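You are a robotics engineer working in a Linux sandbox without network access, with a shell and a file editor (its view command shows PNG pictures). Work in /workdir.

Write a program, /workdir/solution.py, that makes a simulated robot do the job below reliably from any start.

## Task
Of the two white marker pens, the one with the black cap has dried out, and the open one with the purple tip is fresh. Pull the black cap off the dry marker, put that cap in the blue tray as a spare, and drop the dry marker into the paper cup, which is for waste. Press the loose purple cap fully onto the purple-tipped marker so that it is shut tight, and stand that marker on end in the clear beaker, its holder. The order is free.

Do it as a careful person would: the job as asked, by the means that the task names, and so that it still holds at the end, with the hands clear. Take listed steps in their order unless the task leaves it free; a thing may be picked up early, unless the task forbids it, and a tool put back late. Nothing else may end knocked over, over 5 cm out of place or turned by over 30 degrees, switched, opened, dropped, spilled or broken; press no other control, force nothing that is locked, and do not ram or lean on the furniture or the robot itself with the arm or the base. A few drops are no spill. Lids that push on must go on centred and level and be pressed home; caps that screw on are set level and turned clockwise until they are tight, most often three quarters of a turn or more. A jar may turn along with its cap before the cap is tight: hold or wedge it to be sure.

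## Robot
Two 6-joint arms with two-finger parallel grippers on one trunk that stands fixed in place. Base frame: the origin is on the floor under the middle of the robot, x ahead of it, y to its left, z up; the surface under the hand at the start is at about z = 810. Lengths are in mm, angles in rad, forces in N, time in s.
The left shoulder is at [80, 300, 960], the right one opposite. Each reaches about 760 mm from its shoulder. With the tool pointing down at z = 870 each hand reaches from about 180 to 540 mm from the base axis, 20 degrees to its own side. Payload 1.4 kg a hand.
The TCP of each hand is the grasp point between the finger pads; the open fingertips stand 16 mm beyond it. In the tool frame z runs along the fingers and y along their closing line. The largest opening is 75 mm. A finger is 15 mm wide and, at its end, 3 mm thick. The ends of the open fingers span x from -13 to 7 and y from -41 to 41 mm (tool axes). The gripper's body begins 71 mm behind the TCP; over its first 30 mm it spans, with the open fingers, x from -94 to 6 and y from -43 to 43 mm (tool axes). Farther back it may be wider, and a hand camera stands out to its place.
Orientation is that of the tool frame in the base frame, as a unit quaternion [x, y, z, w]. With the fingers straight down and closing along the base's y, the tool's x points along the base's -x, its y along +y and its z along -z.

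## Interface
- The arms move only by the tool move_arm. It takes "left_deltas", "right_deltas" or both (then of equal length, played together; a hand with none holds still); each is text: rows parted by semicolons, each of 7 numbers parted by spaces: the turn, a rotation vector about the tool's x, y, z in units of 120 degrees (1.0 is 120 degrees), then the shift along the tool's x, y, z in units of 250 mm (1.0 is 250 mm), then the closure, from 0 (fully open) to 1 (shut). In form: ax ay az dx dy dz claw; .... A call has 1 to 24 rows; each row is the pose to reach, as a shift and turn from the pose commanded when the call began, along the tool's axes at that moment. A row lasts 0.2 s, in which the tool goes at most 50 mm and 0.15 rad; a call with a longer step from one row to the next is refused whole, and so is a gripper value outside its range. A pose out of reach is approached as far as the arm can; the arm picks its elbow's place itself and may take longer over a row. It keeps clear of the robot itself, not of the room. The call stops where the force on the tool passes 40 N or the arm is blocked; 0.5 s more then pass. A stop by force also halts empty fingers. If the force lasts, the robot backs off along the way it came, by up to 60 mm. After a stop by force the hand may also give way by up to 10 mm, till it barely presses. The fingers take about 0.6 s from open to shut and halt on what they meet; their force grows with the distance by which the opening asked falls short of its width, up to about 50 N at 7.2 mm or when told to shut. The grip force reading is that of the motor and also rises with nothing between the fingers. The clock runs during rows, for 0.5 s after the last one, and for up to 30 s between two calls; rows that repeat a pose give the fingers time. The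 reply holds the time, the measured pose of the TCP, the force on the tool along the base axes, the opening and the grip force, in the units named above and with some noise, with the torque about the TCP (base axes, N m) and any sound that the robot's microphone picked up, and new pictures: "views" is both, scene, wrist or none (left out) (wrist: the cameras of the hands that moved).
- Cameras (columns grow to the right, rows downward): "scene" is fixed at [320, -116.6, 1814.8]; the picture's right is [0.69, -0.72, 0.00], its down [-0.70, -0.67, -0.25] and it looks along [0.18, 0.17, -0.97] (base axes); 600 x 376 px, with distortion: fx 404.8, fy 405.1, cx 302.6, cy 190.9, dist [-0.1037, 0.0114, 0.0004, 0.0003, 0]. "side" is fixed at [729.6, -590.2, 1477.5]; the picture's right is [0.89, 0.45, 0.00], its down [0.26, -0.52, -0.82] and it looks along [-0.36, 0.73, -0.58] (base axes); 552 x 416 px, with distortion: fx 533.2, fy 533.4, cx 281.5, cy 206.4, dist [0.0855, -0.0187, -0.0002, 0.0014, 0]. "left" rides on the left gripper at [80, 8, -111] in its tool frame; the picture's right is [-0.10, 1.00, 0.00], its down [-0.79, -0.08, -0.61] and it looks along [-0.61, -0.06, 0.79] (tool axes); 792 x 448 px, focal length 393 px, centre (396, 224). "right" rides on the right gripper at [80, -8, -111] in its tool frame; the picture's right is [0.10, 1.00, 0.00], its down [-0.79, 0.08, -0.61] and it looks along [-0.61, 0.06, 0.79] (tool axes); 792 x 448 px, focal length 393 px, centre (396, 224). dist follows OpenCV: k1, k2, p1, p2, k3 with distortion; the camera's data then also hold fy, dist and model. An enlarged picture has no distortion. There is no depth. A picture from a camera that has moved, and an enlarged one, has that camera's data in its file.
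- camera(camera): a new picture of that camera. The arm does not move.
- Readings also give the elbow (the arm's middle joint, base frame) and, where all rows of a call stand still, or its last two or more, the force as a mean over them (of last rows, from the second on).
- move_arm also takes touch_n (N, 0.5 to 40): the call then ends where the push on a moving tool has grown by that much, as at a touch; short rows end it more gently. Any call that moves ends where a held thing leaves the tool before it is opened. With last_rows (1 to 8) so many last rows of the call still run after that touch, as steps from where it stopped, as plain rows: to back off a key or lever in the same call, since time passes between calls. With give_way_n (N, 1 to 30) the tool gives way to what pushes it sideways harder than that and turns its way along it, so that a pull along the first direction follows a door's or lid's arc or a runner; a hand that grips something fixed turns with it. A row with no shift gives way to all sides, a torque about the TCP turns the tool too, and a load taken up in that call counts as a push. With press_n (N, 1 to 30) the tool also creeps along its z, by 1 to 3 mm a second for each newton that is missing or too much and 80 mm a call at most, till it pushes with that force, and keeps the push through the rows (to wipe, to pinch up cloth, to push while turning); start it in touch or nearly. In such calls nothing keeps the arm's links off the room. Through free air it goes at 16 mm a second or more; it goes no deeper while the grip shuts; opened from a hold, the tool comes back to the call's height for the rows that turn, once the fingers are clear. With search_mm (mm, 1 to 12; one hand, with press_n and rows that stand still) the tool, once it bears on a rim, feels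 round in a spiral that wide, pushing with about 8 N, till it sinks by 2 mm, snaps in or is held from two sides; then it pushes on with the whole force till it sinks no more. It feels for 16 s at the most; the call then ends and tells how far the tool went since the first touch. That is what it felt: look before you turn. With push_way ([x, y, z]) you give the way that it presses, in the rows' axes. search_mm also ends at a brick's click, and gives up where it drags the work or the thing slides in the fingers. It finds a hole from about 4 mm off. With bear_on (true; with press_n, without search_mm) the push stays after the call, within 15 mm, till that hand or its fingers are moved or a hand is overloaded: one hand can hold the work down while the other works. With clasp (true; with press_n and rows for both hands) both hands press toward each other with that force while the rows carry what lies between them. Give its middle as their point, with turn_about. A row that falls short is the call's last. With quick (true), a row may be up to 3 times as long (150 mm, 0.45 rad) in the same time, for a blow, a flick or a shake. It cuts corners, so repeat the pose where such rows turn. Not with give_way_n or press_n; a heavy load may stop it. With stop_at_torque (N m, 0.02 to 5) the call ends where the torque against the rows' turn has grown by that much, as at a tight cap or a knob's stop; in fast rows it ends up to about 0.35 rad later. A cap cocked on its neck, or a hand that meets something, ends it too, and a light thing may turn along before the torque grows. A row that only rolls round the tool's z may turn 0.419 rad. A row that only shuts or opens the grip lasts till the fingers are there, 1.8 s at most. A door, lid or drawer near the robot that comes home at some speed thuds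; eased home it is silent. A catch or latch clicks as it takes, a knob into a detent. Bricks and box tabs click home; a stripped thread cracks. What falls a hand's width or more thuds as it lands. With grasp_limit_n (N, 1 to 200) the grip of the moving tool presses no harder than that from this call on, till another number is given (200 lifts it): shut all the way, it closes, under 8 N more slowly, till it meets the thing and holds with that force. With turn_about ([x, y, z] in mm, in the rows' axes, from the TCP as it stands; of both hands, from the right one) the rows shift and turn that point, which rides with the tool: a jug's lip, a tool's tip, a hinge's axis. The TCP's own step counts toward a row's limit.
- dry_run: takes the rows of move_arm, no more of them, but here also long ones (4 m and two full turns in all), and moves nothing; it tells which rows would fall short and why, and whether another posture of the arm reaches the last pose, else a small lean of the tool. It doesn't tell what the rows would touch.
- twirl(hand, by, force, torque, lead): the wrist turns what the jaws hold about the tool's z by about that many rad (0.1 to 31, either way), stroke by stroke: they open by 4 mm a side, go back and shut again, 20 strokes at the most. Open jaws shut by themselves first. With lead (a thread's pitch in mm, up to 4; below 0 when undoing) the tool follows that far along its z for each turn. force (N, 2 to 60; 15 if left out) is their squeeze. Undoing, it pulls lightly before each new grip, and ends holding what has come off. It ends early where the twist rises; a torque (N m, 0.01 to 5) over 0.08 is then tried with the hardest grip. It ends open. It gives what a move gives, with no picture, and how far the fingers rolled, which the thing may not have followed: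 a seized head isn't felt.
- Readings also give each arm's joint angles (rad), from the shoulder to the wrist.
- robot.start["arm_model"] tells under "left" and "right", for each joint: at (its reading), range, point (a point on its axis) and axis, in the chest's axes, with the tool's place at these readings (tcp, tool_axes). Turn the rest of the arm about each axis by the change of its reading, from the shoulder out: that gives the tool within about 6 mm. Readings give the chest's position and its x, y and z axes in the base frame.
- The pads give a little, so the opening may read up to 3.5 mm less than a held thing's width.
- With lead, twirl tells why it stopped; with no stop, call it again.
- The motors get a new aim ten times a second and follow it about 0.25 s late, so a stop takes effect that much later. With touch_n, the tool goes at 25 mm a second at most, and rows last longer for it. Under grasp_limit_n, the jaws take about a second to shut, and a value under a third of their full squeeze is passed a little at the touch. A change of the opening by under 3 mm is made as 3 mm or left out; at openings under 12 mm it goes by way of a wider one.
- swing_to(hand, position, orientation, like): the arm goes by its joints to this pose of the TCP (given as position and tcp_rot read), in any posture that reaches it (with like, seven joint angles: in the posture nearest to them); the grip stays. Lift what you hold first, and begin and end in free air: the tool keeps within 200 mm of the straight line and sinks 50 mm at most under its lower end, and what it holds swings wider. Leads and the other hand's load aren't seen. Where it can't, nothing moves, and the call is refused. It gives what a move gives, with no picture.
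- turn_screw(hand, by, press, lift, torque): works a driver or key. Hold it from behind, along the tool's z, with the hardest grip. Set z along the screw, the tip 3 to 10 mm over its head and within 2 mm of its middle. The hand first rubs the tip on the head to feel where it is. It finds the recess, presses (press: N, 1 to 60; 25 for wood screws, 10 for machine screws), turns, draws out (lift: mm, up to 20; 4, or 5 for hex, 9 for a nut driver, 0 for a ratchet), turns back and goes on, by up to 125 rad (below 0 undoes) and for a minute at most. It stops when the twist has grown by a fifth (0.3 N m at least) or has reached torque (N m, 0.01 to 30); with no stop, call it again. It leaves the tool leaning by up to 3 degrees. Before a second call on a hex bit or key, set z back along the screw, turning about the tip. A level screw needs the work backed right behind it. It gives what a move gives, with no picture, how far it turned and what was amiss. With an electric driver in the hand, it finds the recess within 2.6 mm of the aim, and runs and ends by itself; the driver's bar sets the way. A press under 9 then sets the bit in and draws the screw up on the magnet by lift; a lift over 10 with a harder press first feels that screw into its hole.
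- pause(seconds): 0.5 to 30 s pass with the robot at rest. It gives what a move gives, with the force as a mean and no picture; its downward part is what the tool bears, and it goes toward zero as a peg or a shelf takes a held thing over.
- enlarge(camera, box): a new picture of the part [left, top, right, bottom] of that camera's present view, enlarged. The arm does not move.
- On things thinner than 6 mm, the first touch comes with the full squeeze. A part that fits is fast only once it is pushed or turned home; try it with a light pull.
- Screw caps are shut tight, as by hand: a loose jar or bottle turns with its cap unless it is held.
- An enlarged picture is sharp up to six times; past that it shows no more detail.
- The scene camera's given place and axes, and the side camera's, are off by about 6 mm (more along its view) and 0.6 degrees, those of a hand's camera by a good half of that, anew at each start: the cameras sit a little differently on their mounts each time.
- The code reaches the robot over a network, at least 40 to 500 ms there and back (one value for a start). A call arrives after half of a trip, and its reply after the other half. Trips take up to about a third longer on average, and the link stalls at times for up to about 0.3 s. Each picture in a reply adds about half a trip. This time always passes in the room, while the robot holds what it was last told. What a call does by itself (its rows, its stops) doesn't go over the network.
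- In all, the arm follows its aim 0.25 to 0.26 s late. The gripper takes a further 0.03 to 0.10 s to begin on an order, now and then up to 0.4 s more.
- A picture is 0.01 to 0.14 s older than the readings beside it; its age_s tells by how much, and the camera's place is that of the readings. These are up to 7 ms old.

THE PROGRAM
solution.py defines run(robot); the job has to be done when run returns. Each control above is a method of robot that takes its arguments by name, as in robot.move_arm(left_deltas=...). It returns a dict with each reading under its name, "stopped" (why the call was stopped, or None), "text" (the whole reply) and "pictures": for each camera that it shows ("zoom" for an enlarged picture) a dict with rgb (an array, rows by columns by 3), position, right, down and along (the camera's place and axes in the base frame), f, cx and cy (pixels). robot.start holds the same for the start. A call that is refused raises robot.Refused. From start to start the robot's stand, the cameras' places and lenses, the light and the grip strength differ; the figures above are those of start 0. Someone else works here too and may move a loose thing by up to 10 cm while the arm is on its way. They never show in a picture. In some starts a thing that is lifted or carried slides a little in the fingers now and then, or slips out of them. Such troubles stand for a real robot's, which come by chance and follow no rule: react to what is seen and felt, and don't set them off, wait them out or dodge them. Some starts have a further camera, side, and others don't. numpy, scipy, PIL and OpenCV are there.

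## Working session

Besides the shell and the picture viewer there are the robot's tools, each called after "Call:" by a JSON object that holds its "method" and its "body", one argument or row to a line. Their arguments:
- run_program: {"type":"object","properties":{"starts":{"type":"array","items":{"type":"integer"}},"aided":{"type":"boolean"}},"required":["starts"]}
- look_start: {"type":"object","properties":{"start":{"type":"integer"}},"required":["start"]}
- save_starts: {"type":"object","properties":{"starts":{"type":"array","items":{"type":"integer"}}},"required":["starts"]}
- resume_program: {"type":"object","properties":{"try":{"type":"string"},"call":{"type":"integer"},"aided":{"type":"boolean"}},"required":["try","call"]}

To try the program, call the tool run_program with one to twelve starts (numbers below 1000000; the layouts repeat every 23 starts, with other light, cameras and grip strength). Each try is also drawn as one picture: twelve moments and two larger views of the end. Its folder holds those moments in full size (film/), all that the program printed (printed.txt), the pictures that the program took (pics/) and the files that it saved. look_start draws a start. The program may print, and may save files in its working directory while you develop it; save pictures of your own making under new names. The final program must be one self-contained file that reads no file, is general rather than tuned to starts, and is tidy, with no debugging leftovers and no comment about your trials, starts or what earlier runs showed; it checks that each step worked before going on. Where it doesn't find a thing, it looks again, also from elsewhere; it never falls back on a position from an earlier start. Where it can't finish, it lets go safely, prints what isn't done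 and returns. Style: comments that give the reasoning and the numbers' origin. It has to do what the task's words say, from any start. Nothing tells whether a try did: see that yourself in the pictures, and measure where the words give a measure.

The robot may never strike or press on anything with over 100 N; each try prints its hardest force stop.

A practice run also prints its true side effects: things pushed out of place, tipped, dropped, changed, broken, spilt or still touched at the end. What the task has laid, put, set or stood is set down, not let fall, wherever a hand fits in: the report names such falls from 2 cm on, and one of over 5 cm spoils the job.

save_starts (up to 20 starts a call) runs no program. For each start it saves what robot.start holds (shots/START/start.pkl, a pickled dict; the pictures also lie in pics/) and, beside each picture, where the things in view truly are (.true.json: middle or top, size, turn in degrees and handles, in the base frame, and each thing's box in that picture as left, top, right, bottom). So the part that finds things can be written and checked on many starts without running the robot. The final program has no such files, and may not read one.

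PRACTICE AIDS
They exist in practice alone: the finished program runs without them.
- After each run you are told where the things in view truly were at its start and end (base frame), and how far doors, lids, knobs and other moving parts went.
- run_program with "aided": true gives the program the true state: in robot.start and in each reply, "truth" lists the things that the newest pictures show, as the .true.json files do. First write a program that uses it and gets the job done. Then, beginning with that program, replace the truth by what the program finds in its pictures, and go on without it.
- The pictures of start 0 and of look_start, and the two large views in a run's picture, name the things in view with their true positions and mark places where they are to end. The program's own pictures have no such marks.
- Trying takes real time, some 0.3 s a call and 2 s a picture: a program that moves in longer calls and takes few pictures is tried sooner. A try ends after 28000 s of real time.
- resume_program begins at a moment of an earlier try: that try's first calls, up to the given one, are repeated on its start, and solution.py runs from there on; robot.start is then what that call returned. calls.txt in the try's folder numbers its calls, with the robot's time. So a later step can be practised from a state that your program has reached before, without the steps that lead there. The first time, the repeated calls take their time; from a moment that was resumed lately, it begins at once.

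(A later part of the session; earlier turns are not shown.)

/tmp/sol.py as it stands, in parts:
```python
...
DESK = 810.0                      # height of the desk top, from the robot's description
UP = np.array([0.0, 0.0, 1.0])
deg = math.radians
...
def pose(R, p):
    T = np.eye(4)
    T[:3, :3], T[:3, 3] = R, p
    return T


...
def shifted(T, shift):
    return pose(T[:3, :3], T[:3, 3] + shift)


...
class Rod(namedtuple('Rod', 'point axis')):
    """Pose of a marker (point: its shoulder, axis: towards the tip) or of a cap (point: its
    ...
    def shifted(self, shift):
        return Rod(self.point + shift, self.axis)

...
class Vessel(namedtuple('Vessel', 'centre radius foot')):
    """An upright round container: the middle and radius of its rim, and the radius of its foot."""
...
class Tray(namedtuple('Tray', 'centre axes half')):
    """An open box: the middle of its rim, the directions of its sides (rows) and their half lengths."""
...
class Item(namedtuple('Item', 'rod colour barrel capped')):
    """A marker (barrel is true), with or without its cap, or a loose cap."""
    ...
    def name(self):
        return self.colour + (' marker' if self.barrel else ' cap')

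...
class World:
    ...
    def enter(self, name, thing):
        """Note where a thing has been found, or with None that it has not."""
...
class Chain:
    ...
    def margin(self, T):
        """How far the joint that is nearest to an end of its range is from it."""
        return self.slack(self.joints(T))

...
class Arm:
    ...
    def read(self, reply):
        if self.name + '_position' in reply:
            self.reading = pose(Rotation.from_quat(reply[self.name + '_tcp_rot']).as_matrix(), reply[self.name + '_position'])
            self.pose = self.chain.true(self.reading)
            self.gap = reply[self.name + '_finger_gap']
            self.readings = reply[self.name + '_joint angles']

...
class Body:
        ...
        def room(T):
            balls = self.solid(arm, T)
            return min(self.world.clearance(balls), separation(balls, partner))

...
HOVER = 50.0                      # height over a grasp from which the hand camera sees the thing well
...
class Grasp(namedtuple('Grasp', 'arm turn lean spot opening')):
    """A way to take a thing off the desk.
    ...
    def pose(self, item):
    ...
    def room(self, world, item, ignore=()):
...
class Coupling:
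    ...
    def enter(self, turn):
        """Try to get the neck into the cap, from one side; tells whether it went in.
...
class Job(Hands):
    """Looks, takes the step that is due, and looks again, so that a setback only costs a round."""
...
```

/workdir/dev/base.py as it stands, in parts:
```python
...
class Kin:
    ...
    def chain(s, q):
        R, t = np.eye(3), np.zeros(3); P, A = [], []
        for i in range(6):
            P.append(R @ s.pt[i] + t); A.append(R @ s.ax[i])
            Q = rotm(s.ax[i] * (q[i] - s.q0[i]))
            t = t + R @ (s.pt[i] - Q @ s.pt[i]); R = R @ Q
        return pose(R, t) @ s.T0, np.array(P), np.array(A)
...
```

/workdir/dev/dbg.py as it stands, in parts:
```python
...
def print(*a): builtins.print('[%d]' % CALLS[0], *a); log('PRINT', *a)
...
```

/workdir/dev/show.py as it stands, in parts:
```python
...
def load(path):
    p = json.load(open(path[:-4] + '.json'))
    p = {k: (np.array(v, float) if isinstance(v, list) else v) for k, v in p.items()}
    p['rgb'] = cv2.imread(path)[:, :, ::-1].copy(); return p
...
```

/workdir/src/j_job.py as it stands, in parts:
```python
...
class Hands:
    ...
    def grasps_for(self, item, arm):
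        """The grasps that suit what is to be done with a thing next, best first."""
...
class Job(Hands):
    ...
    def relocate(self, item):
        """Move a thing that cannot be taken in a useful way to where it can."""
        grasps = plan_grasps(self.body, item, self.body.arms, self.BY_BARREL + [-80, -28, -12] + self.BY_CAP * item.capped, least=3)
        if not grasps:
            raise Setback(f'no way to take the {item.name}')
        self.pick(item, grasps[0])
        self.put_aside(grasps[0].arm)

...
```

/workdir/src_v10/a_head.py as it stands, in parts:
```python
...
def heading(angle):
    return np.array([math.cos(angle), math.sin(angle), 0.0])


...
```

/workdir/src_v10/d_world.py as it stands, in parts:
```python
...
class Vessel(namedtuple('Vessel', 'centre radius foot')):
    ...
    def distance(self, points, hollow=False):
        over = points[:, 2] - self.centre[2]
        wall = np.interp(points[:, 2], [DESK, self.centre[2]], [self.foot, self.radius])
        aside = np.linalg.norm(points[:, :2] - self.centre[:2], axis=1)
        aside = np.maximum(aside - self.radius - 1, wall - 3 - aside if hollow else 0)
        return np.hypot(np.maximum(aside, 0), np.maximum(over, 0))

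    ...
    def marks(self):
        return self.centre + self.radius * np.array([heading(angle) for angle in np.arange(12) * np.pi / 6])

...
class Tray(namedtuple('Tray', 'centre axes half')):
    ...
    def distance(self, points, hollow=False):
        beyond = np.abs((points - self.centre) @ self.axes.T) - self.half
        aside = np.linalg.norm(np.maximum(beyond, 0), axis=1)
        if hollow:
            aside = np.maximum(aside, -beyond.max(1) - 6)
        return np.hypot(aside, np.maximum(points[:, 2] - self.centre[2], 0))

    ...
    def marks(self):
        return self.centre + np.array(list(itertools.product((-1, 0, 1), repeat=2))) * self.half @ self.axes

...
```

View /workdir/runs/050_start149/film.png

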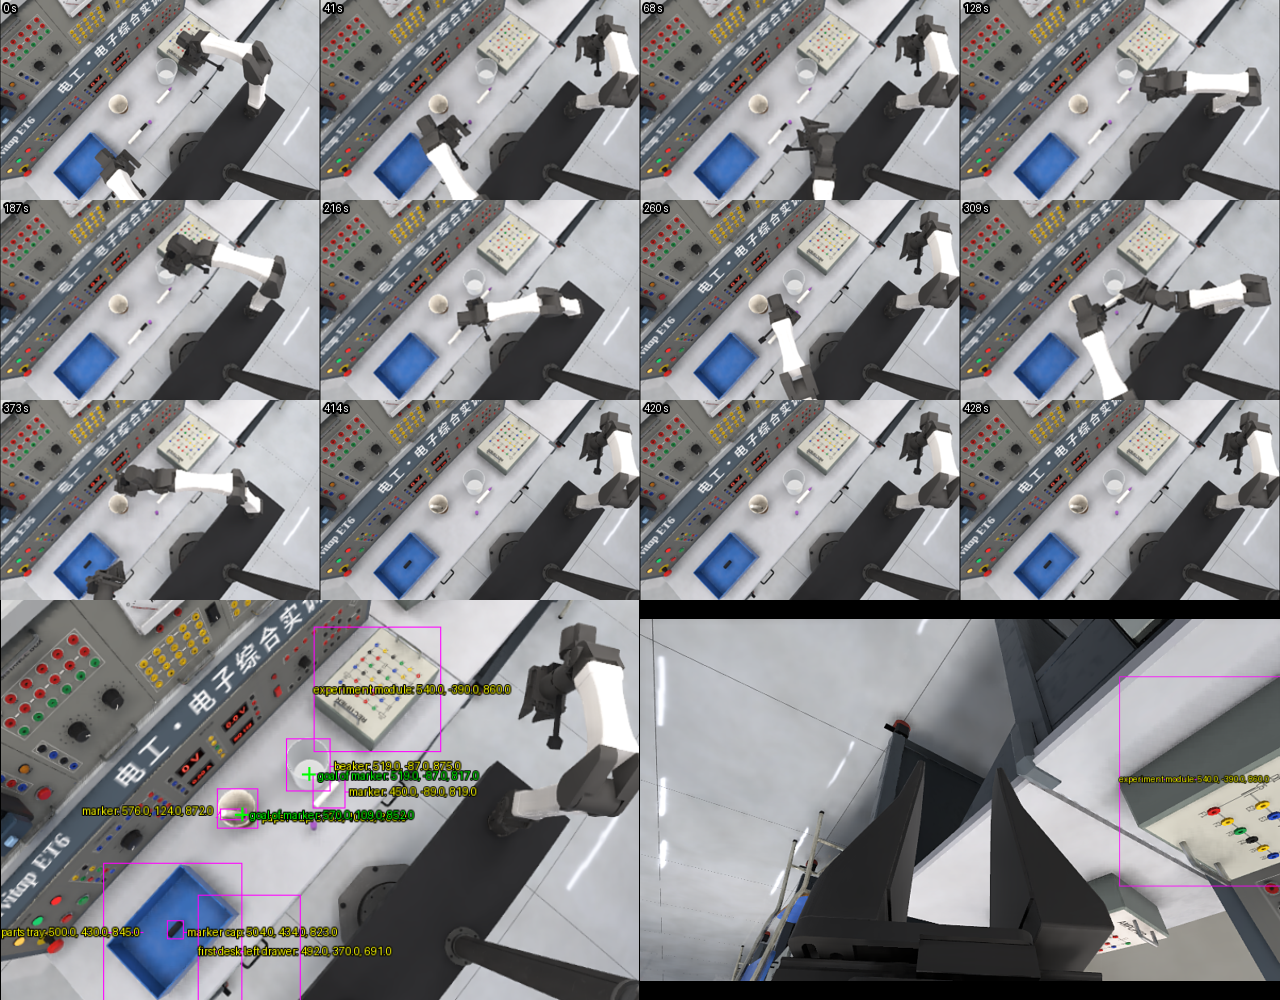

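```bash
cd /workdir && cp solution.py /tmp/sol_run050.py && cp -r src src_v11 && ls dev runs/050_start149 && sed -n 40,130p runs/050_start149/calls.txt | cut -c1-110
```

```text
dev:
base.py
cam.py
chaos.py
checks.py
dbg.py
exp1.py
exp10.py
exp11.py
exp12.py
exp13.py
exp14.py
exp15.py
exp2.py
exp3.py
exp4.py
exp5.py
exp6.py
exp7.py
exp8.py
exp9.py
feas.py
mot.py
moves.py
res12.py
short.py
show.py
slide.py
stale.py
t_all.py
t_balls.py
t_cal.py
t_cal2.py
t_cal3.py
t_cal4.py
t_cal5.py
t_crops.py
t_ends.py
t_fit.py
t_fov.py
t_gain.py
t_groove.py
t_held.py
t_held2.py
t_homes.py
t_kin.py
t_q.py
t_stiff.py
t_survey.py
t_van.py
t_ves.py
t_ves2.py
t_ves3.py
t_ves4.py
t_ves5.py
truth.py

runs/050_start149:
calls.txt
film
film.png
pics
printed.txt
solution.py
40 133.9 s move_arm
41 137.3 s move_arm
42 137.5 s camera
43 145.1 s move_arm
44 150.7 s move_arm
45 152.5 s move_arm
46 152.7 s camera
47 160.2 s move_arm
48 165.0 s move_arm
49 165.3 s camera
50 172.3 s move_arm
51 172.6 s camera
52 173.1 s enlarge
53 173.5 s enlarge
54 174.1 s enlarge
55 174.5 s enlarge
56 180.1 s enlarge
57 180.7 s enlarge
58 181.2 s enlarge
59 187.4 s move_arm
60 190.2 s move_arm
61 190.4 s camera
62 191.0 s enlarge
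63 191.5 s enlarge
64 193.4 s move_arm
65 194.6 s move_arm
66 194.8 s camera
67 195.4 s enlarge
68 195.9 s enlarge
69 196.3 s enlarge
70 197.9 s move_arm
71 199.0 s move_arm
72 199.3 s enlarge
73 200.8 s move_arm
74 202.4 s move_arm
75 204.0 s move_arm
76 204.2 s camera
77 204.7 s enlarge
78 205.2 s enlarge
79 212.5 s move_arm
80 214.3 s move_arm
81 215.7 s move_arm
82 216.8 s move_arm
83 218.0 s move_arm
84 219.2 s move_arm
85 220.3 s move_arm
86 221.5 s move_arm
87 222.7 s move_arm
88 223.8 s move_arm
89 225.4 s move_arm
90 227.3 s move_arm
91 232.9 s move_arm
92 236.7 s move_arm
93 237.0 s camera
94 237.5 s enlarge
95 238.0 s enlarge
96 238.4 s enlarge
97 238.9 s enlarge
98 239.4 s enlarge
99 240.3 s camera
100 240.8 s enlarge
101 241.3 s enlarge
102 241.7 s enlarge
103 242.2 s enlarge
104 242.8 s enlarge
105 244.7 s move_arm
106 245.6 s move_arm
107 245.9 s camera
108 246.4 s enlarge
109 246.9 s enlarge
110 247.3 s enlarge
111 247.9 s enlarge
112 248.4 s enlarge
113 254.2 s move_arm
114 256.6 s move_arm
115 256.9 s camera
116 257.4 s enlarge
117 257.9 s enlarge
118 260.1 s move_arm
119 260.3 s camera
120 260.8 s enlarge
121 261.4 s enlarge
122 261.8 s enlarge
123 263.6 s move_arm
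124 264.8 s move_arm
125 265.0 s enlarge
126 266.8 s move_arm
127 267.9 s move_arm
128 269.1 s move_arm
129 270.2 s move_arm
130 271.4 s move_arm
```

```bash
cd /workdir && cat dev/moves.py; cat dev/base.py | head -60; cat ed.py; nproc
```

```text
import re,glob,sys,numpy as np
for f in sorted(glob.glob('runs/0[234]*/trace.txt')):
    L=open(f).read().split('\n')
    last={}
    cal=max([i for i,l in enumerate(L) if 'solve n=' in l] or [0])
    for i,l in enumerate(L):
        m=re.search(r'rim (\d+)\.0 \[\s*(\S+)\s+(\S+)\s+(\S+)\s*\] clarity (\S+)',l)
        if m and float(m.group(5))>0.4:
            k=m.group(1); p=np.array([float(m.group(2)),float(m.group(3))])
            if k in last and np.linalg.norm(p-last[k][0])>27:
                print(f.split('/')[1],'cal' if i<cal+8 else 'job','cup' if k=='44' else 'beaker',last[k][0],p,'calls',L[last[k][1]].split()[0],l.split()[0])
                if i>cal+8:
                  for x in L[last[k][1]:i]:
                    if re.search(r'travel|pick |deliver|grip ',x): print('      ',re.sub(r'\s+',' ',x)[:110])
            last[k]=(p,i)
import numpy as np, cv2, pickle, time
from scipy.spatial.transform import Rotation as Rot
from scipy.optimize import least_squares
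np.set_printoptions(precision=2, suppress=True, linewidth=170)
UP = np.array([0., 0., 1.])
def unit(v):
    v = np.asarray(v, float); return v / np.linalg.norm(v)
def rotm(v):
    return cv2.Rodrigues(np.asarray(v, float))[0]
def rotv(R):
    return Rot.from_matrix(R).as_rotvec()
def pose(R, p):
    T = np.eye(4); T[:3, :3] = R; T[:3, 3] = p; return T
def inv(T):
    return pose(T[:3, :3].T, -T[:3, :3].T @ T[:3, 3])
def frame(z, x):
    z = unit(z); x = unit(np.asarray(x, float) - np.dot(x, z) * z)
    return np.column_stack([x, np.cross(z, x), z])
def table_grip(xdir, lean):
    """tool x horizontal along xdir (camera side), leaning so that the fingers point away from the camera side"""
    h = unit([xdir[0], xdir[1], 0]); c, s = np.cos(lean), np.sin(lean)
    return frame(-UP * c - h * s, h * c - UP * s)
class Kin:
    def __init__(s, m, chest):
        s.idx = [i for i in range(7) if np.linalg.norm(m['axis'][i]) > .5]
        s.q0 = np.array(m['at'])[s.idx]; rng = np.array(m['range'])[s.idx]
        s.lo, s.hi = rng[:, 0], rng[:, 1]
        s.pt = np.array(m['point'])[s.idx] + chest; s.ax = np.array([unit(a) for a in np.array(m['axis'])[s.idx]])
        A = np.array(m['tool_axes'])
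        s.T0 = pose(frame(A[2], A[0]), np.array(m['tcp']) + chest)
    def chain(s, q):
        R, t = np.eye(3), np.zeros(3); P, A = [], []
        for i in range(6):
            P.append(R @ s.pt[i] + t); A.append(R @ s.ax[i])
            Q = rotm(s.ax[i] * (q[i] - s.q0[i]))
            t = t + R @ (s.pt[i] - Q @ s.pt[i]); R = R @ Q
        return pose(R, t) @ s.T0, np.array(P), np.array(A)
    def fk(s, q): return s.chain(q)[0]
    def jac(s, q):
        T, P, A = s.chain(q)
        return T, np.vstack([np.cross(A, T[:3, 3] - P).T, A.T])
    def ik(s, T, q=None, n=40):
        q = s.q0.copy() if q is None else np.array(q, float)
        W = np.array([1, 1, 1, 200, 200, 200.])
        for _ in range(n):
            F, J = s.jac(q)
            e = np.r_[T[:3, 3] - F[:3, 3], cv2.Rodrigues(T[:3, :3] @ F[:3, :3].T)[0].ravel()] * W
            if np.linalg.norm(e) < .2: return q
            J = J * W[:, None]
            d = np.linalg.solve(J.T @ J + 60 * np.eye(6), J.T @ e)
            q = np.clip(q + d / max(1, np.abs(d).max() / .5), s.lo, s.hi)
        return None
    def margin(s, q):
        return -1 if q is None else min((q - s.lo).min(), (s.hi - q).min())
def sub(path, old, new):
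    path = path if '/' in path else 'src/' + [f for f in __import__('os').listdir('src') if f.startswith(path + '_')][0]
    s = open(path).read(); assert s.count(old) == 1, (path, old, s.count(old)); open(path, 'w').write(s.replace(old, new))
def cut(path, start, stop, new=''):
    path = path if '/' in path else 'src/' + [f for f in __import__('os').listdir('src') if f.startswith(path + '_')][0]
    s = open(path).read(); assert s.count(start) == 1, (path, start, s.count(start)); a = s.index(start); b = s.index(stop, a + 1) if stop else len(s)
    open(path, 'w').write(s[:a] + new + s[b:])
2
```

```bash
cd /workdir && cat dev/dbg.py dev/stale.py dev/chaos.py dev/truth.py; cat tr.sh tr2.sh
```

```text
import pickle
np.set_printoptions(precision=2, suppress=True, linewidth=170)
SHOTS = []
_fit, _keep, _LAST = fit_rod, Outline.keep, {}
def _keep2(self, mask): _keep(self, mask); _LAST['o'] = self
Outline.keep = _keep2
def fit_rod(view, shape, guess, doubt, blockers=None):
    _LAST['o'] = None
    fit = _fit(view, shape, guess, doubt, blockers); size = 320
    if getattr(fit_rod, 'loud', 0): log('      fit', fit.quality, fit.rod)
    if not hasattr(view, 'drawn'):
        view.drawn = cv2.resize(np.clip(view.rgb, 0, 255).astype(np.uint8), (size, size), interpolation=cv2.INTER_AREA); view.n = len(SHOTS); view.k = 0; SHOTS.append(1)
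    im = view.drawn; k = size / view.rgb.shape[0]; c = [(0, 255, 0), (255, 0, 0), (0, 160, 255), (255, 200, 0)][view.k % 4]
    if _LAST['o'] is not None:
        for u in view.pixels(_LAST['o'].points(fit.rod)):
            cv2.circle(im, tuple((((u + .5) * k - .5) * 16).astype(int).tolist()), 8, c, -1, cv2.LINE_AA, 4)
    cv2.putText(im, '%.2f' % fit.quality, (2 + 45 * view.k, size - 6), 0, .5, c, 1); view.k += 1
    cv2.imwrite('fit%03d.png' % view.n, im[:, :, ::-1])
    return fit
def prepare(robot):
    pics = robot.start.setdefault('pictures', {})
    for c in ('scene', 'left', 'right'):
        if c not in pics: pics[c] = robot.camera(camera=c)['pictures'][c]

import time, builtins
TRACE = open('trace.txt', 'w'); CALLS = [0]; T0 = time.time(); TRUTH = {}
def log(*a): builtins.print('[%d %.0fs]' % (CALLS[0], time.time() - T0), *a, file=TRACE, flush=True)
def print(*a): builtins.print('[%d]' % CALLS[0], *a); log('PRINT', *a)
_call = Body.call
def _call2(self, control, **kw):
    CALLS[0] += 1
    r = _call(self, control, **kw)
    for a in self.arms:
        if a.name + '_contact_force' in r: a.load = np.array(r[a.name + '_contact_force'])
    odd = [l for l in r['text'].split('\n') if 'out of reach' in l or not l.startswith(('left', 'right', 'clock', 'chest', 'stops so far')) and l.strip() and 'picture' not in l]
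    if control == 'move_arm' and (odd or r['stopped']): log('  TEXT', r['stopped'], odd)
    if r.get('truth'): TRUTH['t'] = r['truth']
    return r
Body.call = _call2
def brief(x):
    if isinstance(x, Arm): return x.name
    if isinstance(x, Item): return '%s%s %s %s' % (x.name, '+' if x.capped and x.barrel else '', x.rod.point.round(1), x.rod.axis.round(2))
    if isinstance(x, Grasp): return 'grasp(%s turn %.0f lean %.0f s %.0f o %d)' % (x.arm.name, np.degrees(x.turn), np.degrees(x.lean), x.spot, x.opening)
    if isinstance(x, Vessel): return str(x.centre.round(1))
    if isinstance(x, Tray): return '%s %s' % (x.centre.round(), x.half.round())
    if isinstance(x, np.ndarray): return ('T%s z%s x%s' % (x[:3, 3].round(1), x[:3, 2].round(2), x[:3, 0].round(2))) if x.shape == (4, 4) else str(x.round(2)) if x.size < 7 else '..'
    if isinstance(x, float): return '%.2f' % x
    if isinstance(x, (str, int, bool, np.bool_, type(None))): return str(x)
    if isinstance(x, dict) and 'rgb' in x: return ''
    if isinstance(x, dict): return ' '.join('%s:%s' % (brief(k), brief(v)) for k, v in x.items())
    if isinstance(x, list) and x: return '[%d: %s .. %s]' % (len(x), brief(x[0]), brief(x[-1]))
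    return ''
DEPTH = [0]
def traced(owner, name, after=None):
    f = owner[name] if isinstance(owner, dict) else getattr(owner, name)
    def g(*a, **k):
        pad = '  ' * DEPTH[0]; head = name + ' ' + ' '.join(filter(None, map(brief, a)))
        if isinstance(a[0], Job): log(pad + head); head = '/' + name
        DEPTH[0] += 1
        try: r = f(*a, **k)
        except Setback as e: log(pad + head, '!!', e); raise
        finally: DEPTH[0] -= 1
        if head[0] != '/' or after: log(pad + head, '->', brief(r), after(*a) if after else '')
        return r
    if isinstance(owner, dict): owner[name] = g
    else: setattr(owner, name, g)
for n in ('pick', 'deliver', 'put_aside', 'shut', 'uncap', 'take_barrel', 'stand_by', 'confirm', 'hand_over', 'untangle', 'bring_together', 'relocate', 'recover', 'peer'): traced(Job, n)
traced(Job, 'locate_held', lambda j, a: brief(a.held) + ' fit#%d' % (len(SHOTS) - 1))
traced(globals(), 'find_tray'); traced(Lookout, 'tray_unmoved'); traced(Lookout, 'edges_within'); traced(Lookout, 'occupied')
Job.ROUNDS = 24
traced(Job, 'look', lambda j: brief(j.world.things) + ' fit#%d' % len(SHOTS))
for n in ('plan_grasps', 'plan_insertion', 'plan_laying', 'plan_meeting', 'plan_vantage'): traced(globals(), n)
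traced(Body, 'travel', lambda b, a, T, *_: 'off %.1f' % apart(a.pose, T)[0])
traced(Body, 'lower', lambda b, a, d: '%s lag %s F %s' % (a.pose[:3, 3], (a.pose - a.command)[:3, 3], a.load[:3]))
traced(Body, 'grip', lambda b, a, o: '%s %s' % (a.gap, a.pose[:3, 3]))
traced(Lookout, 'sight', lambda *a: 'fit#%d' % (len(SHOTS) - 1))
traced(Coupling, 'measure', lambda c: 'gap %.1f aside %s angle %.1f fit#%d' % (*c.misfit(), np.degrees(angle_between(c.pen.carried().rod.axis, c.cap.carried().rod.axis)), len(SHOTS) - 1))
traced(Coupling, 'drive', lambda c, *a: 'aside %s ang %.1f F %s %s' % (c.misfit()[1].round(1), np.degrees(angle_between(c.pen.carried().rod.axis, c.cap.carried().rod.axis)), c.pen.load[:3], c.cap.load[:3]))
for n in ('enter', 'holds', 'pull'): traced(Coupling, n)
_rim = fit_rim
def fit_rim(pic, guess, radius):
    r = _rim(pic, guess, radius); log('      rim', radius, r[0], 'clarity %.2f warmth %.2f' % r[1:]); return r
_solve = Calibration.solve
def _solve2(self):
    _solve(self); m = np.linalg.norm(self.misses(self.unknowns), axis=1)
    log('   solve n=%d rms %.2f max %.1f' % (len(m), np.sqrt(np.mean(m ** 2)), m.max()), *[np.r_[np.degrees(a.chain.offsets), a.chain.shift].round(1) for a in self.body.arms], 'fit#%d' % len(SHOTS))
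Calibration.solve = _solve2
traced(Job, 'calibrate')
_route = Body.route
def _route2(self, arm, origin, goal):
    r = _route(self, arm, origin, goal)
    low = min((c[:, 2] - d).min() for c, d in (self.solid(arm, T) for T in r))
    c = np.array([arm.carried(T).centre if arm.held else T[:3, 3] for T in [origin] + r]); log('      route n %d from %s to %s xmin %.0f zmax %.0f low %.0f' % (len(r), c[0].round(), c[-1].round(), c[:, 0].min(), c[:, 2].max(), low))
    return r
Body.route = _route2

traced(Body, 'resync', lambda b, a: 'astray %s' % a.astray)

ST = {}
_choices = Job.choices
def _choices2(self):
    rng = ST.setdefault('rng', np.random.default_rng(int(self.body.cameras['scene']['rgb'].sum())))
    things = self.world.things
    if not self.streak and ST.get('n', 0) < 4 and rng.random() < 0.55 and self.done != set(HOMES):
        for _ in range(50):
            names = [n for n in things for _ in range(4 if n in VESSELS else 1)]
            name = names[rng.integers(len(names))]
            new = things[name].shifted(rng.uniform(50, 100) * heading(rng.uniform(0, 2 * np.pi)))
            pts = new.marks() * [1, 1, 0] + [0, 0, 819]
            lo, hi = self.world.bounds
            if min(t.distance(pts).min() for n, t in things.items() if n != name) > 12 and pts[:, 0].min() > lo[0] - 50 and pts[:, 0].max() < hi[0] + 50 and pts[:, 1].min() > lo[1] - 25:
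                ST['n'] = ST.get('n', 0) + 1
                print('STALE', name, things[name].centre.round(), 'believed at', new.centre.round())
                things[name] = new
                if name in self.world.containers: self.world.containers[name] = new
                break
    return _choices(self)
Job.choices = _choices2
Job.ROUNDS = 30

CH = {}
_play = Body.play
def _play2(self, paths):
    rng = CH.setdefault('rng', np.random.default_rng(int(self.cameras['scene']['rgb'].sum())))
    arm, path = next(iter(paths.items()))
    if len(paths) == 1 and arm.held and len(path) > 9 and CH.get('in_travel') and CH.get('n', 0) < 3 and CH.get(arm.held.name, 0) < 2 and rng.random() < 0.35:
        k = int(rng.integers(2, len(path) - 1)); CH['n'] = CH.get('n', 0) + 1; CH[arm.held.name] = CH.get(arm.held.name, 0) + 1
        _play(self, {arm: path[:k]})
        print('CHAOS drop', brief(arm.held.name), arm.held.capped, arm.carried().centre.round(), arm.carried().rod.axis.round(1))
        for opening in (45, 45, 0):
            arm.opening = opening; _play(self, {arm: [arm.command] * 3})
        log('   gap', arm.gap); tell(self, 'slip'); self.check_grips()
        return _play(self, {arm: path[k:]})
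    return _play(self, paths)
Body.play = _play2
_travel = Body.travel
def _travel2(self, *a, **k):
    CH['in_travel'] = 1
    try: return _travel(self, *a, **k)
    finally: CH['in_travel'] = 0
Body.travel = _travel2
Job.ROUNDS = 24

def true_items(body):
    TRUTH['t'] = None
    body.call('camera', camera='scene')
    t = TRUTH['t'] or []
    t = t['things'] if isinstance(t, dict) else t
    return [(x['name'], np.array(x['centre'], float), x.get('yaw'), x.get('tilt')) for x in t if 'marker' in x['name']]
def tell(body, tag):
    items = true_items(body)
    for arm in body.arms:
        if arm.held and items:
            it = arm.carried(); c = it.rod.at(-31.5 if it.barrel else CAP / 2)
            n, p, yaw, tilt = min([x for x in items if (x[0] == 'marker') == it.barrel] or items, key=lambda x: np.linalg.norm(x[1] - c))
            R = arm.pose[:3, :3]
            s = '   TRUE %s %s %s: off(tool) %s tilt believed %.0f true %s' % (tag, arm.name, it.name, ((p - c) @ R).round(1), np.degrees(math.acos(min(1, abs(it.rod.axis[2])))), tilt)
            if it.barrel and it.capped:
                q = min([x[1] for x in items if x[0] == 'marker cap'] or [p + 1], key=lambda q: np.linalg.norm(q - it.rod.at(CAP / 2)))
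                s += ' cap off %s len %.1f axis true %s believed %s' % (((q - it.rod.at(CAP / 2)) @ R).round(1), np.linalg.norm(q - p), (unit(q - p) @ R).round(2), arm.held.rod.axis.round(2))
            log(s)
    if not any(a.held for a in body.arms) or tag == 'slip': log('   TRUE', tag, [(n[6:], p.round().tolist(), y, t) for n, p, y, t in items])
def after(name, before=False):
    f = getattr(Job, name)
    def g(self, *a, **k):
        if before: tell(self.body, 'before ' + name)
        r = f(self, *a, **k); tell(self.body, name); return r
    setattr(Job, name, g)
after('pick'); after('locate_held', True); after('deliver'); after('shut'); after('uncap'); after('put_aside')
#!/bin/sh
# tr.sh run from to [width]
grep -v "rim \|look $\|None \['stops so far" runs/$1/trace.txt | awk -F'[][ ]' -v a=$2 -v b=$3 '$2>=a && $2<=b' | sed 's/ [0-9]*s\]/]/; s/-> None//; s/  */ /g' | cut -c1-${4:-170}
#!/bin/sh
# tr2.sh run from to [width]: decisions only
./tr.sh $1 $2 $3 420 | grep -v "drive\|route n\|plan_insertion\|travel.*off\|sight.*->\|lower\|grip\|stand_by [lr]\|locate_held\|recover\|plan_meeting\|TRUE pick\|/pick\|TEXT\|\] gap" | sed 's/cup:\[[^]]*\]/C/; s/beaker:\[[^]]*\]/B/; s/tray:\[[^]]*\] \[[^]]*\]/T/; s/\(black\|purple\) \(marker\|cap\)://g; s/\[1: \(left\|right\) .. \(left\|right\)\]/\1/; s/\([0-9][0-9]\)\.[0-9]*/\1/g' | awk '!/plan_grasps/ || /-> $/' | cut -c1-${4:-150}
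```

```bash
cd /workdir && cat > dev/t_block.py <<'EOF'
import pickle, sys
exec(open('/tmp/sol.py').read())
class R:
    start = pickle.load(open('shots/0/start.pkl','rb'))
    class Refused(Exception): pass
def scene(dx, dy):
    job = Job(R); o = np.array([dx, dy, 0.]); w = job.world
    w.enter('cup', Vessel(np.array([620,110,922.])+o, 44, 31)); w.enter('beaker', Vessel(np.array([560,-170,940.])+o, 50, 50))
    w.enter('tray', Tray(np.array([550,430,880.])+o, np.array([[1.,0,0],[0,1.,0]]), np.array([90.,130])))
    w.enter('black marker', Item(Rod(np.array([470,161-31.5,819.])+o, np.array([0,-1.,0])), 'black', True, True))
    w.enter('purple marker', Item(Rod(np.array([500,-89-31.5,819.])+o, np.array([0,-1.,0])), 'purple', True, False))
    w.enter('purple cap', Item(Rod(np.array([460,70,810.])+o, UP), 'purple', False, True))
    job.middle = np.array([477+dx-10, 10, DESK]); job.body.room = 20
    return job
if __name__ == '__main__':
    job = scene(-50, 0); w = job.world
    w.enter('beaker', Vessel(np.array([519,-87,940.]), 50, 50))
    item = w.things['purple marker']
    print(np.degrees(job.body.left.chain.low), np.degrees(job.body.left.chain.high))
    for arm in job.body.arms:
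      for turn in (0, np.pi):
        for spot in (-84, -80, -68, -12, 8):
            row = []
            for lean in (-50,-40,-30,-20,-10,0,10,20,30,38,45,55,65):
                g = Grasp(arm, turn, deg(lean), spot, 28); T = g.pose(item)
                row.append('%3d/%5.2f' % (g.room(w, item), min(arm.chain.margin(T), arm.chain.margin(shifted(T, HOVER*UP)))))
            print(arm.name[0], round(turn), '%3d' % spot, ' '.join(row))
EOF
cat src/[a-z]*_*.py > /tmp/sol.py; python dev/t_block.py; python dev/moves.py | grep -v "^   " | head -40
```

```text
[ -97.40282517  -88.0000148    19.48535815  -88.0000148   -87.99980434
 -118.00008495] [ 97.40282517 118.00008495 175.00021824  88.0000148   88.00022526
 118.00008495]
l 0 -84  -8/-0.10 -11/-0.07  -6/-0.06  -6/-0.08   4/-0.11   0/-0.15 -12/-0.22 -13/-1.00 -13/-1.00 -14/-1.00 -14/-1.00 -13/-1.00 -33/-1.00
l 0 -80 -11/-0.11 -13/-0.08  -8/-0.07  -3/-0.08   4/-0.12  -2/-0.16 -13/-1.00 -13/-1.00 -13/-1.00 -14/-1.00 -14/-1.00 -13/-1.00 -33/-1.00
l 0 -68 -13/-0.15 -14/-0.10 -12/-0.10  -2/-0.11   0/-0.14 -12/-0.18 -13/-1.00 -13/-1.00 -13/-1.00 -14/-1.00 -13/-1.00 -13/-1.00 -33/-1.00
l 0 -12   0/-0.28  -9/-0.22 -13/-0.20 -13/-0.20 -13/-0.23 -13/-1.00 -14/-1.00 -18/-1.00 -18/-1.00 -18/-1.00 -18/-1.00 -18/-1.00 -33/-1.00
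l 0   8 -13/-0.32 -13/-0.26 -13/-0.24 -13/-0.24 -13/-0.26 -14/-1.00 -13/-1.00 -18/-1.00 -18/-1.00 -18/-1.00 -18/-1.00 -18/-1.00 -33/-1.00
l 3 -84 -16/-1.00 -13/-1.00 -13/-1.00 -13/-1.00 -13/-1.00 -14/-1.00 -13/-0.10 -13/ 0.41 -13/ 0.66  -8/ 0.84   0/ 0.89  -5/ 0.73 -33/ 0.58
l 3 -80 -19/-1.00 -13/-1.00 -13/-1.00 -13/-1.00 -13/-1.00 -14/-1.00 -13/-0.10 -13/ 0.40 -13/ 0.65 -11/ 0.83   0/ 0.89  -5/ 0.74 -33/ 0.59
l 3 -68 -29/-1.00 -13/-1.00 -13/-1.00 -13/-1.00 -13/-1.00 -14/-1.00 -13/-1.00 -13/ 0.35 -13/ 0.63 -11/ 0.83  -8/ 0.90  -5/ 0.75 -33/ 0.61
l 3 -12 -33/-1.00 -33/-1.00 -20/-1.00  -8/-1.00  -9/-1.00 -13/-1.00 -13/-1.00 -13/-1.00 -14/ 0.32 -13/ 0.66 -13/ 0.86 -13/ 0.81 -33/ 0.68
l 3   8 -33/-1.00 -33/-1.00 -30/-1.00 -20/-1.00 -13/-1.00  -6/-1.00 -13/-1.00 -13/-1.00 -13/-0.10 -14/ 0.53 -13/ 0.76 -13/ 0.83 -33/ 0.71
r 0 -84  -8/-1.00 -11/-1.00  -6/-1.00  -6/-1.00   4/-1.00   0/ 0.13 -12/ 0.35 -13/ 0.53 -13/ 0.70 -14/ 0.82 -14/ 0.83 -13/ 0.65 -33/ 0.48
r 0 -80 -11/-1.00 -13/-1.00  -8/-1.00  -3/-1.00   4/-0.20  -2/ 0.15 -13/ 0.36 -13/ 0.54 -13/ 0.70 -14/ 0.82 -14/ 0.82 -13/ 0.65 -33/ 0.48
r 0 -68 -13/-1.00 -14/-1.00 -12/-1.00  -2/-1.00   0/-0.15 -12/ 0.19 -13/ 0.38 -13/ 0.55 -13/ 0.70 -14/ 0.81 -13/ 0.81 -13/ 0.64 -33/ 0.47
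r 0 -12   0/-1.00  -9/-1.00 -13/-0.36 -13/-0.04 -13/ 0.17 -13/ 0.33 -14/ 0.46 -18/ 0.57 -18/ 0.67 -18/ 0.75 -18/ 0.78 -18/ 0.60 -33/ 0.42
r 0   8 -13/-1.00 -13/-1.00 -13/-0.18 -13/ 0.05 -13/ 0.22 -14/ 0.36 -13/ 0.47 -18/ 0.57 -18/ 0.65 -18/ 0.71 -18/ 0.75 -18/ 0.59 -33/ 0.41
r 3 -84 -16/ 0.12 -13/ 0.13 -14/ 0.11 -13/ 0.08 -13/ 0.03 -14/-0.02 -13/-0.09 -13/-0.17 -13/-1.00  -8/-1.00   0/-1.00  -5/-1.00 -33/-1.00
r 3 -80 -19/ 0.14 -13/ 0.14 -13/ 0.12 -13/ 0.09 -13/ 0.04 -14/-0.02 -13/-0.08 -13/-0.16 -13/-1.00 -11/-1.00   0/-1.00  -5/-1.00 -33/-1.00
r 3 -68 -29/ 0.18 -13/ 0.18 -13/ 0.15 -13/ 0.11 -13/ 0.07 -14/ 0.01 -13/-0.06 -13/-0.14 -13/-0.43 -11/-1.00  -8/-1.00  -5/-1.00 -33/-1.00
r 3 -12 -33/ 0.39 -33/ 0.35 -20/ 0.31  -8/ 0.25  -9/ 0.19 -13/ 0.13 -13/ 0.05 -13/-0.04 -14/-0.14 -13/-0.29 -13/-0.58 -13/-1.00 -33/-1.00
r 3   8 -33/ 0.47 -33/ 0.42 -30/ 0.36 -20/ 0.31 -13/ 0.24  -6/ 0.17 -13/ 0.09 -13/ 0.00 -13/-0.10 -14/-0.19 -13/-0.38 -13/-1.00 -33/-1.00
021_start5 cal beaker [558. 109.] [ 508. -169.] calls [7 [8
023_start12 cal beaker [609. 101.] [ 561. -187.] calls [8 [9
023_start35 cal cup [ 528. -158.] [604.  91.] calls [6 [7
023_start4 job cup [571.  59.] [552. 112.] calls [77 [87
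024_start0 job beaker [ 560. -172.] [ 653. -151.] calls [49 [60
024_start1 cal beaker [ 512.19 -224.99] [574.  65.] calls [43 [48
024_start1 cal beaker [574.  65.] [ 511. -221.] calls [48 [49
024_start1 job beaker [ 511. -221.] [ 575. -220.] calls [49 [60
024_start3 cal beaker [617. 107.] [ 572. -177.] calls [8 [9
024_start3 cal beaker [ 561.31 -165.39] [607. 111.] calls [37 [52
024_start3 cal beaker [607. 111.] [ 561. -169.] calls [52 [53
025_start1 cal beaker [ 511.82 -222.44] [573.  64.] calls [43 [48
025_start1 cal beaker [573.  64.] [ 511. -220.] calls [48 [49
025_start3 cal beaker [617. 107.] [ 572. -177.] calls [8 [9
025_start3 cal beaker [ 561.8  -165.19] [607. 112.] calls [36 [51
025_start3 cal beaker [607. 112.] [ 561. -169.] calls [51 [52
025_start5 cal beaker [558. 109.] [ 508. -169.] calls [8 [9
025_start5 cal beaker [ 511.52 -170.4 ] [558. 108.] calls [42 [49
025_start5 cal beaker [558. 108.] [ 509. -171.] calls [49 [50
025_start5 job beaker [ 509. -171.] [557. 110.] calls [50 [61
025_start5 job beaker [557. 110.] [ 531. -111.] calls [61 [62
030_start3 cal beaker [618. 107.] [ 572. -177.] calls [8 [9
030_start3 cal beaker [ 562.24 -165.48] [607. 111.] calls [37 [52
030_start3 cal beaker [607. 111.] [ 561. -169.] calls [52 [53
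031_start22 cal beaker [510. 107.] [ 457. -165.] calls [8 [9
031_start22 cal beaker [ 459.   -169.58] [509. 102.] calls [46 [55
031_start22 cal beaker [509. 102.] [ 459. -170.] calls [55 [56
036_start40 cal beaker [509. 123.] [ 457. -165.] calls [8 [9
036_start40 cal beaker [ 458.65 -176.03] [514. 118.] calls [20 [54
036_start40 cal beaker [514. 118.] [ 461. -171.] calls [54 [55
037_start120 job cup [567. 111.] [607. 168.] calls [72 [82
037_start123 job cup [570. 109.] [604. 204.] calls [68 [75
037_start124 cal beaker [ 564. -165.] [624.  99.] calls [8 [9
037_start124 cal beaker [624.  99.] [241. -45.] calls [9 [10
037_start124 cal beaker [241. -45.] [ 562. -171.] calls [10 [52
037_start124 cal beaker [ 562. -171.] [621.  95.] calls [52 [53
037_start124 job beaker [621.  95.] [238. -51.] calls [53 [54
037_start126 cal beaker [563. 114.] [ 516. -166.] calls [8 [9
037_start126 cal beaker [ 512.3  -165.66] [556. 108.] calls [37 [52
037_start126 cal beaker [556. 108.] [ 509. -169.] calls [52 [53
```

```bash
cd /workdir && cat > dev/t_block2.py <<'EOF'
import time
exec(open('dev/t_block.py').read().split("if __name__")[0])
rng = np.random.default_rng(int(sys.argv[1])); N = int(sys.argv[2]); names = sys.argv[3].split(',')
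tot = Counter()
def gap(a, b):
    if isinstance(a, Item): return b.distance(a.marks()).min() - 9
    if isinstance(b, Item): return gap(b, a)
    return min(b.distance(a.marks()*[1,1,0]+[0,0,819]).min(), a.distance(b.marks()*[1,1,0]+[0,0,819]).min())
class Stop(Exception): pass
def pick(item, grasp): raise Stop(grasp)
for k in range(N):
    off = [(0,0),(-50,-50),(-50,0),(-100,50),(-100,0)][k % 5]
    job = scene(*off); w = job.world; job.pick = pick
    name = names[rng.integers(len(names))].replace('_', ' ')
    while True:
        d = rng.uniform(50,100)*heading(rng.uniform(0,2*np.pi)); new = w.things[name].shifted(d)
        if min(gap(new, t) for n, t in w.things.items() if n != name) > 5 and new.marks()[:,0].max() < 735+off[0] and new.marks()[:,1].min() > -285+off[1] : break
    w.enter(name, new); res = []
    for n in ('purple marker', 'purple cap', 'black marker'):
        it = w.things[n]
        direct = [next(job.grasps_for(it, a), None) is not None for a in job.body.arms]
        if not any(direct):
            t = time.time()
            try: job.relocate(it)
            except Stop as s: g = s.args[0]; res.append('%s reloc %s %s room %.0f %.1fs' % (n, g.arm.name, np.round(g[1:], 2), g.room(w, it), time.time()-t)); tot[name, 'reloc'] += 1
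            except Setback: res.append(n + ' BLOCKED'); tot[name, 'blocked'] += 1
    tot[name, 'all'] += 1
    if res: print(off, name, d.round()[:2], res, flush=True)
print(sorted(tot.items()))
EOF
(time python dev/t_block2.py 0 200 beaker,cup > /tmp/b0.txt) 2>&1 | grep real & python dev/t_block2.py 1 200 tray,purple_marker,black_marker,purple_cap > /tmp/b1.txt; wait; tail -n 50 /tmp/b0.txt | cut -c1-150;  tail -n 30 /tmp/b1.txt | cut -c1-400
```

```text
real	1m43.067s
(-50, -50) cup [-90. -24.] ['purple marker reloc right [  0.    -0.17 -42.    42.  ] room 4 0.3s', 'black marker reloc left [  0.    -0.17 -28.    42.
(-50, -50) cup [-65.  54.] ['black marker reloc left [ 3.14  0.17 24.   42.  ] room 5 0.4s']
(-50, 0) cup [-85. -14.] ['purple marker BLOCKED', 'black marker reloc left [  0.    -0.17 -28.    42.  ] room 23 0.5s']
(-50, -50) beaker [26. 79.] ['purple marker reloc right [  0.   0. -80.  42.] room 6 0.3s']
(-100, 0) cup [-90.  11.] ['black marker reloc left [  0.   0. -55.  42.] room 12 0.5s']
(-50, 0) cup [-65. -57.] ['purple marker BLOCKED']
(0, 0) cup [-65. -22.] ['purple marker BLOCKED', 'black marker reloc left [  0.   0. -42.  42.] room 30 0.4s']
(-50, -50) cup [-62.  29.] ['black marker reloc left [  0.     0.17 -80.    42.  ] room 15 0.3s']
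(-50, -50) cup [-88. -36.] ['purple marker BLOCKED', 'black marker reloc left [  0.    -0.17 -28.    42.  ] room 29 0.3s']
(-50, 0) beaker [27. 74.] ['purple marker reloc right [  0.   0. -80.  42.] room 11 0.2s']
(-100, 0) cup [-89. -43.] ['purple marker BLOCKED', 'black marker reloc left [  0.    -0.17 -28.    42.  ] room 30 0.3s']
(-50, 0) cup [-63. -47.] ['purple marker BLOCKED']
(0, 0) cup [-89.  11.] ['purple marker BLOCKED', 'black marker reloc left [  0.   0. -55.  42.] room 13 0.4s']
(-50, 0) cup [-68.  62.] ['black marker reloc left [ 3.14  0.   24.   42.  ] room 4 0.5s']
(-50, 0) cup [-59.  34.] ['black marker reloc left [  0.     0.17 -80.    42.  ] room 15 0.5s']
(-50, 0) cup [-82.  42.] ['black marker reloc left [ 3.14 -0.17 24.   42.  ] room 4 0.5s']
(-100, 50) beaker [30. 92.] ['purple marker reloc right [  0.   0. -80.  32.] room 4 0.3s']
(-50, 0) cup [-52. -68.] ['purple marker reloc left [  3.14   0.35 -80.    42.  ] room 5 0.3s']
(-100, 0) cup [-62.  49.] ['black marker reloc left [ 3.14  0.   24.   42.  ] room 4 0.3s']
(-50, -50) cup [-53.  16.] ['black marker reloc left [  0.   0. -55.  42.] room 16 0.3s']
(0, 0) cup [-88. -45.] ['purple marker BLOCKED']
(-100, 50) cup [-52. -27.] ['purple marker reloc left [  3.14   0.66 -80.    42.  ] room 4 0.3s']
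(-50, -50) beaker [ 8. 64.] ['purple marker reloc right [  0.    -0.17 -68.    42.  ] room 5 0.3s']
(-100, 0) cup [-73.  11.] ['black marker reloc left [  0.   0. -55.  42.] room 16 0.4s']
(0, 0) beaker [29. 75.] ['purple marker reloc left [  3.14   0.79 -80.    32.  ] room 4 0.3s']
(-50, 0) beaker [28. 72.] ['purple marker reloc right [  0.   0. -80.  42.] room 12 0.2s']
(-50, -50) cup [-60.  54.] ['black marker reloc left [ 3.14  0.17 24.   42.  ] room 5 0.5s']
(-100, 50) beaker [18. 55.] ['purple marker reloc right [  0.     0.17 -80.    42.  ] room 9 0.4s']
(-100, 0) cup [-71.  -5.] ['purple marker reloc right [  0.    -0.17 -55.    42.  ] room 7 0.3s', 'black marker reloc left [  0.   0. -42.  42.] room 
(-100, 50) beaker [15. 72.] ['purple marker reloc right [  0.   0. -80.  42.] room 6 0.3s']
(-100, 0) beaker [12. 67.] ['purple marker reloc right [  0.    -0.17 -68.    42.  ] room 6 0.3s']
(0, 0) cup [-84.  48.] ['black marker reloc left [ 3.14  0.   24.   42.  ] room 4 0.4s']
(-100, 50) cup [-76. -47.] ['purple marker BLOCKED']
(0, 0) cup [-51. -50.] ['purple marker reloc left [  3.14   0.66 -68.    42.  ] room 8 0.2s']
(-100, 50) beaker [13. 72.] ['purple marker reloc right [  0.   0. -80.  42.] room 3 0.2s']
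(0, 0) cup [-86.  27.] ['purple marker reloc left [  3.14   0.66 -42.    42.  ] room 4 0.3s', 'black marker reloc left [  0.   0. -68.  42.] room 4 0.
(-100, 0) cup [-88.  14.] ['black marker reloc left [  0.   0. -55.  42.] room 10 0.4s']
(-100, 0) beaker [ 9. 57.] ['purple marker reloc right [  0.    -0.17 -55.    42.  ] room 5 0.3s']
[(('beaker', 'all'), 89), (('beaker', 'reloc'), 11), (('cup', 'all'), 111), (('cup', 'blocked'), 9), (('cup', 'reloc'), 26)]
(0, 0) purple marker [60. 77.] ['purple marker BLOCKED']
(0, 0) purple marker [57. 50.] ['purple marker BLOCKED']
(-100, 50) black marker [-34. -41.] ['black marker reloc left [  0.   0. -80.  42.] room 33 0.5s']
(-50, 0) black marker [ 88. -20.] ['black marker reloc left [  0.   0. -68.  42.] room 16 0.3s']
(0, 0) black marker [70.  3.] ['black marker reloc left [  0.   0. -42.  42.] room 20 0.2s']
(-100, 0) black marker [ 78. -14.] ['black marker reloc left [  0.   0. -68.  42.] room 17 0.3s']
(0, 0) purple marker [51. 53.] ['purple marker reloc left [  3.14   0.79 -55.    42.  ] room 7 0.2s']
(-50, 0) purple marker [85. 35.] ['purple marker BLOCKED']
(0, 0) purple marker [62. 35.] ['purple marker BLOCKED']
(0, 0) black marker [ 77. -45.] ['black marker reloc left [  0.    -0.17 -80.    42.  ] room 18 0.2s']
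(-50, -50) purple marker [58. 35.] ['purple marker BLOCKED']
(-100, 0) purple marker [-10. -94.] ['purple marker reloc right [  0.    -0.35 -80.    42.  ] room 3 0.3s']
(-50, -50) purple marker [61. 71.] ['purple marker reloc right [  3.14  -0.17 -55.    42.  ] room 5 0.3s']
(-50, -50) purple marker [96. 26.] ['purple marker BLOCKED']
(-100, 50) purple marker [ -9. -61.] ['purple marker reloc right [  0.    -0.17 -68.    42.  ] room 5 0.4s']
[(('black marker', 'all'), 44), (('black marker', 'reloc'), 5), (('purple cap', 'all'), 47), (('purple marker', 'all'), 67), (('purple marker', 'blocked'), 6), (('purple marker', 'reloc'), 4), (('tray', 'all'), 42)]
```

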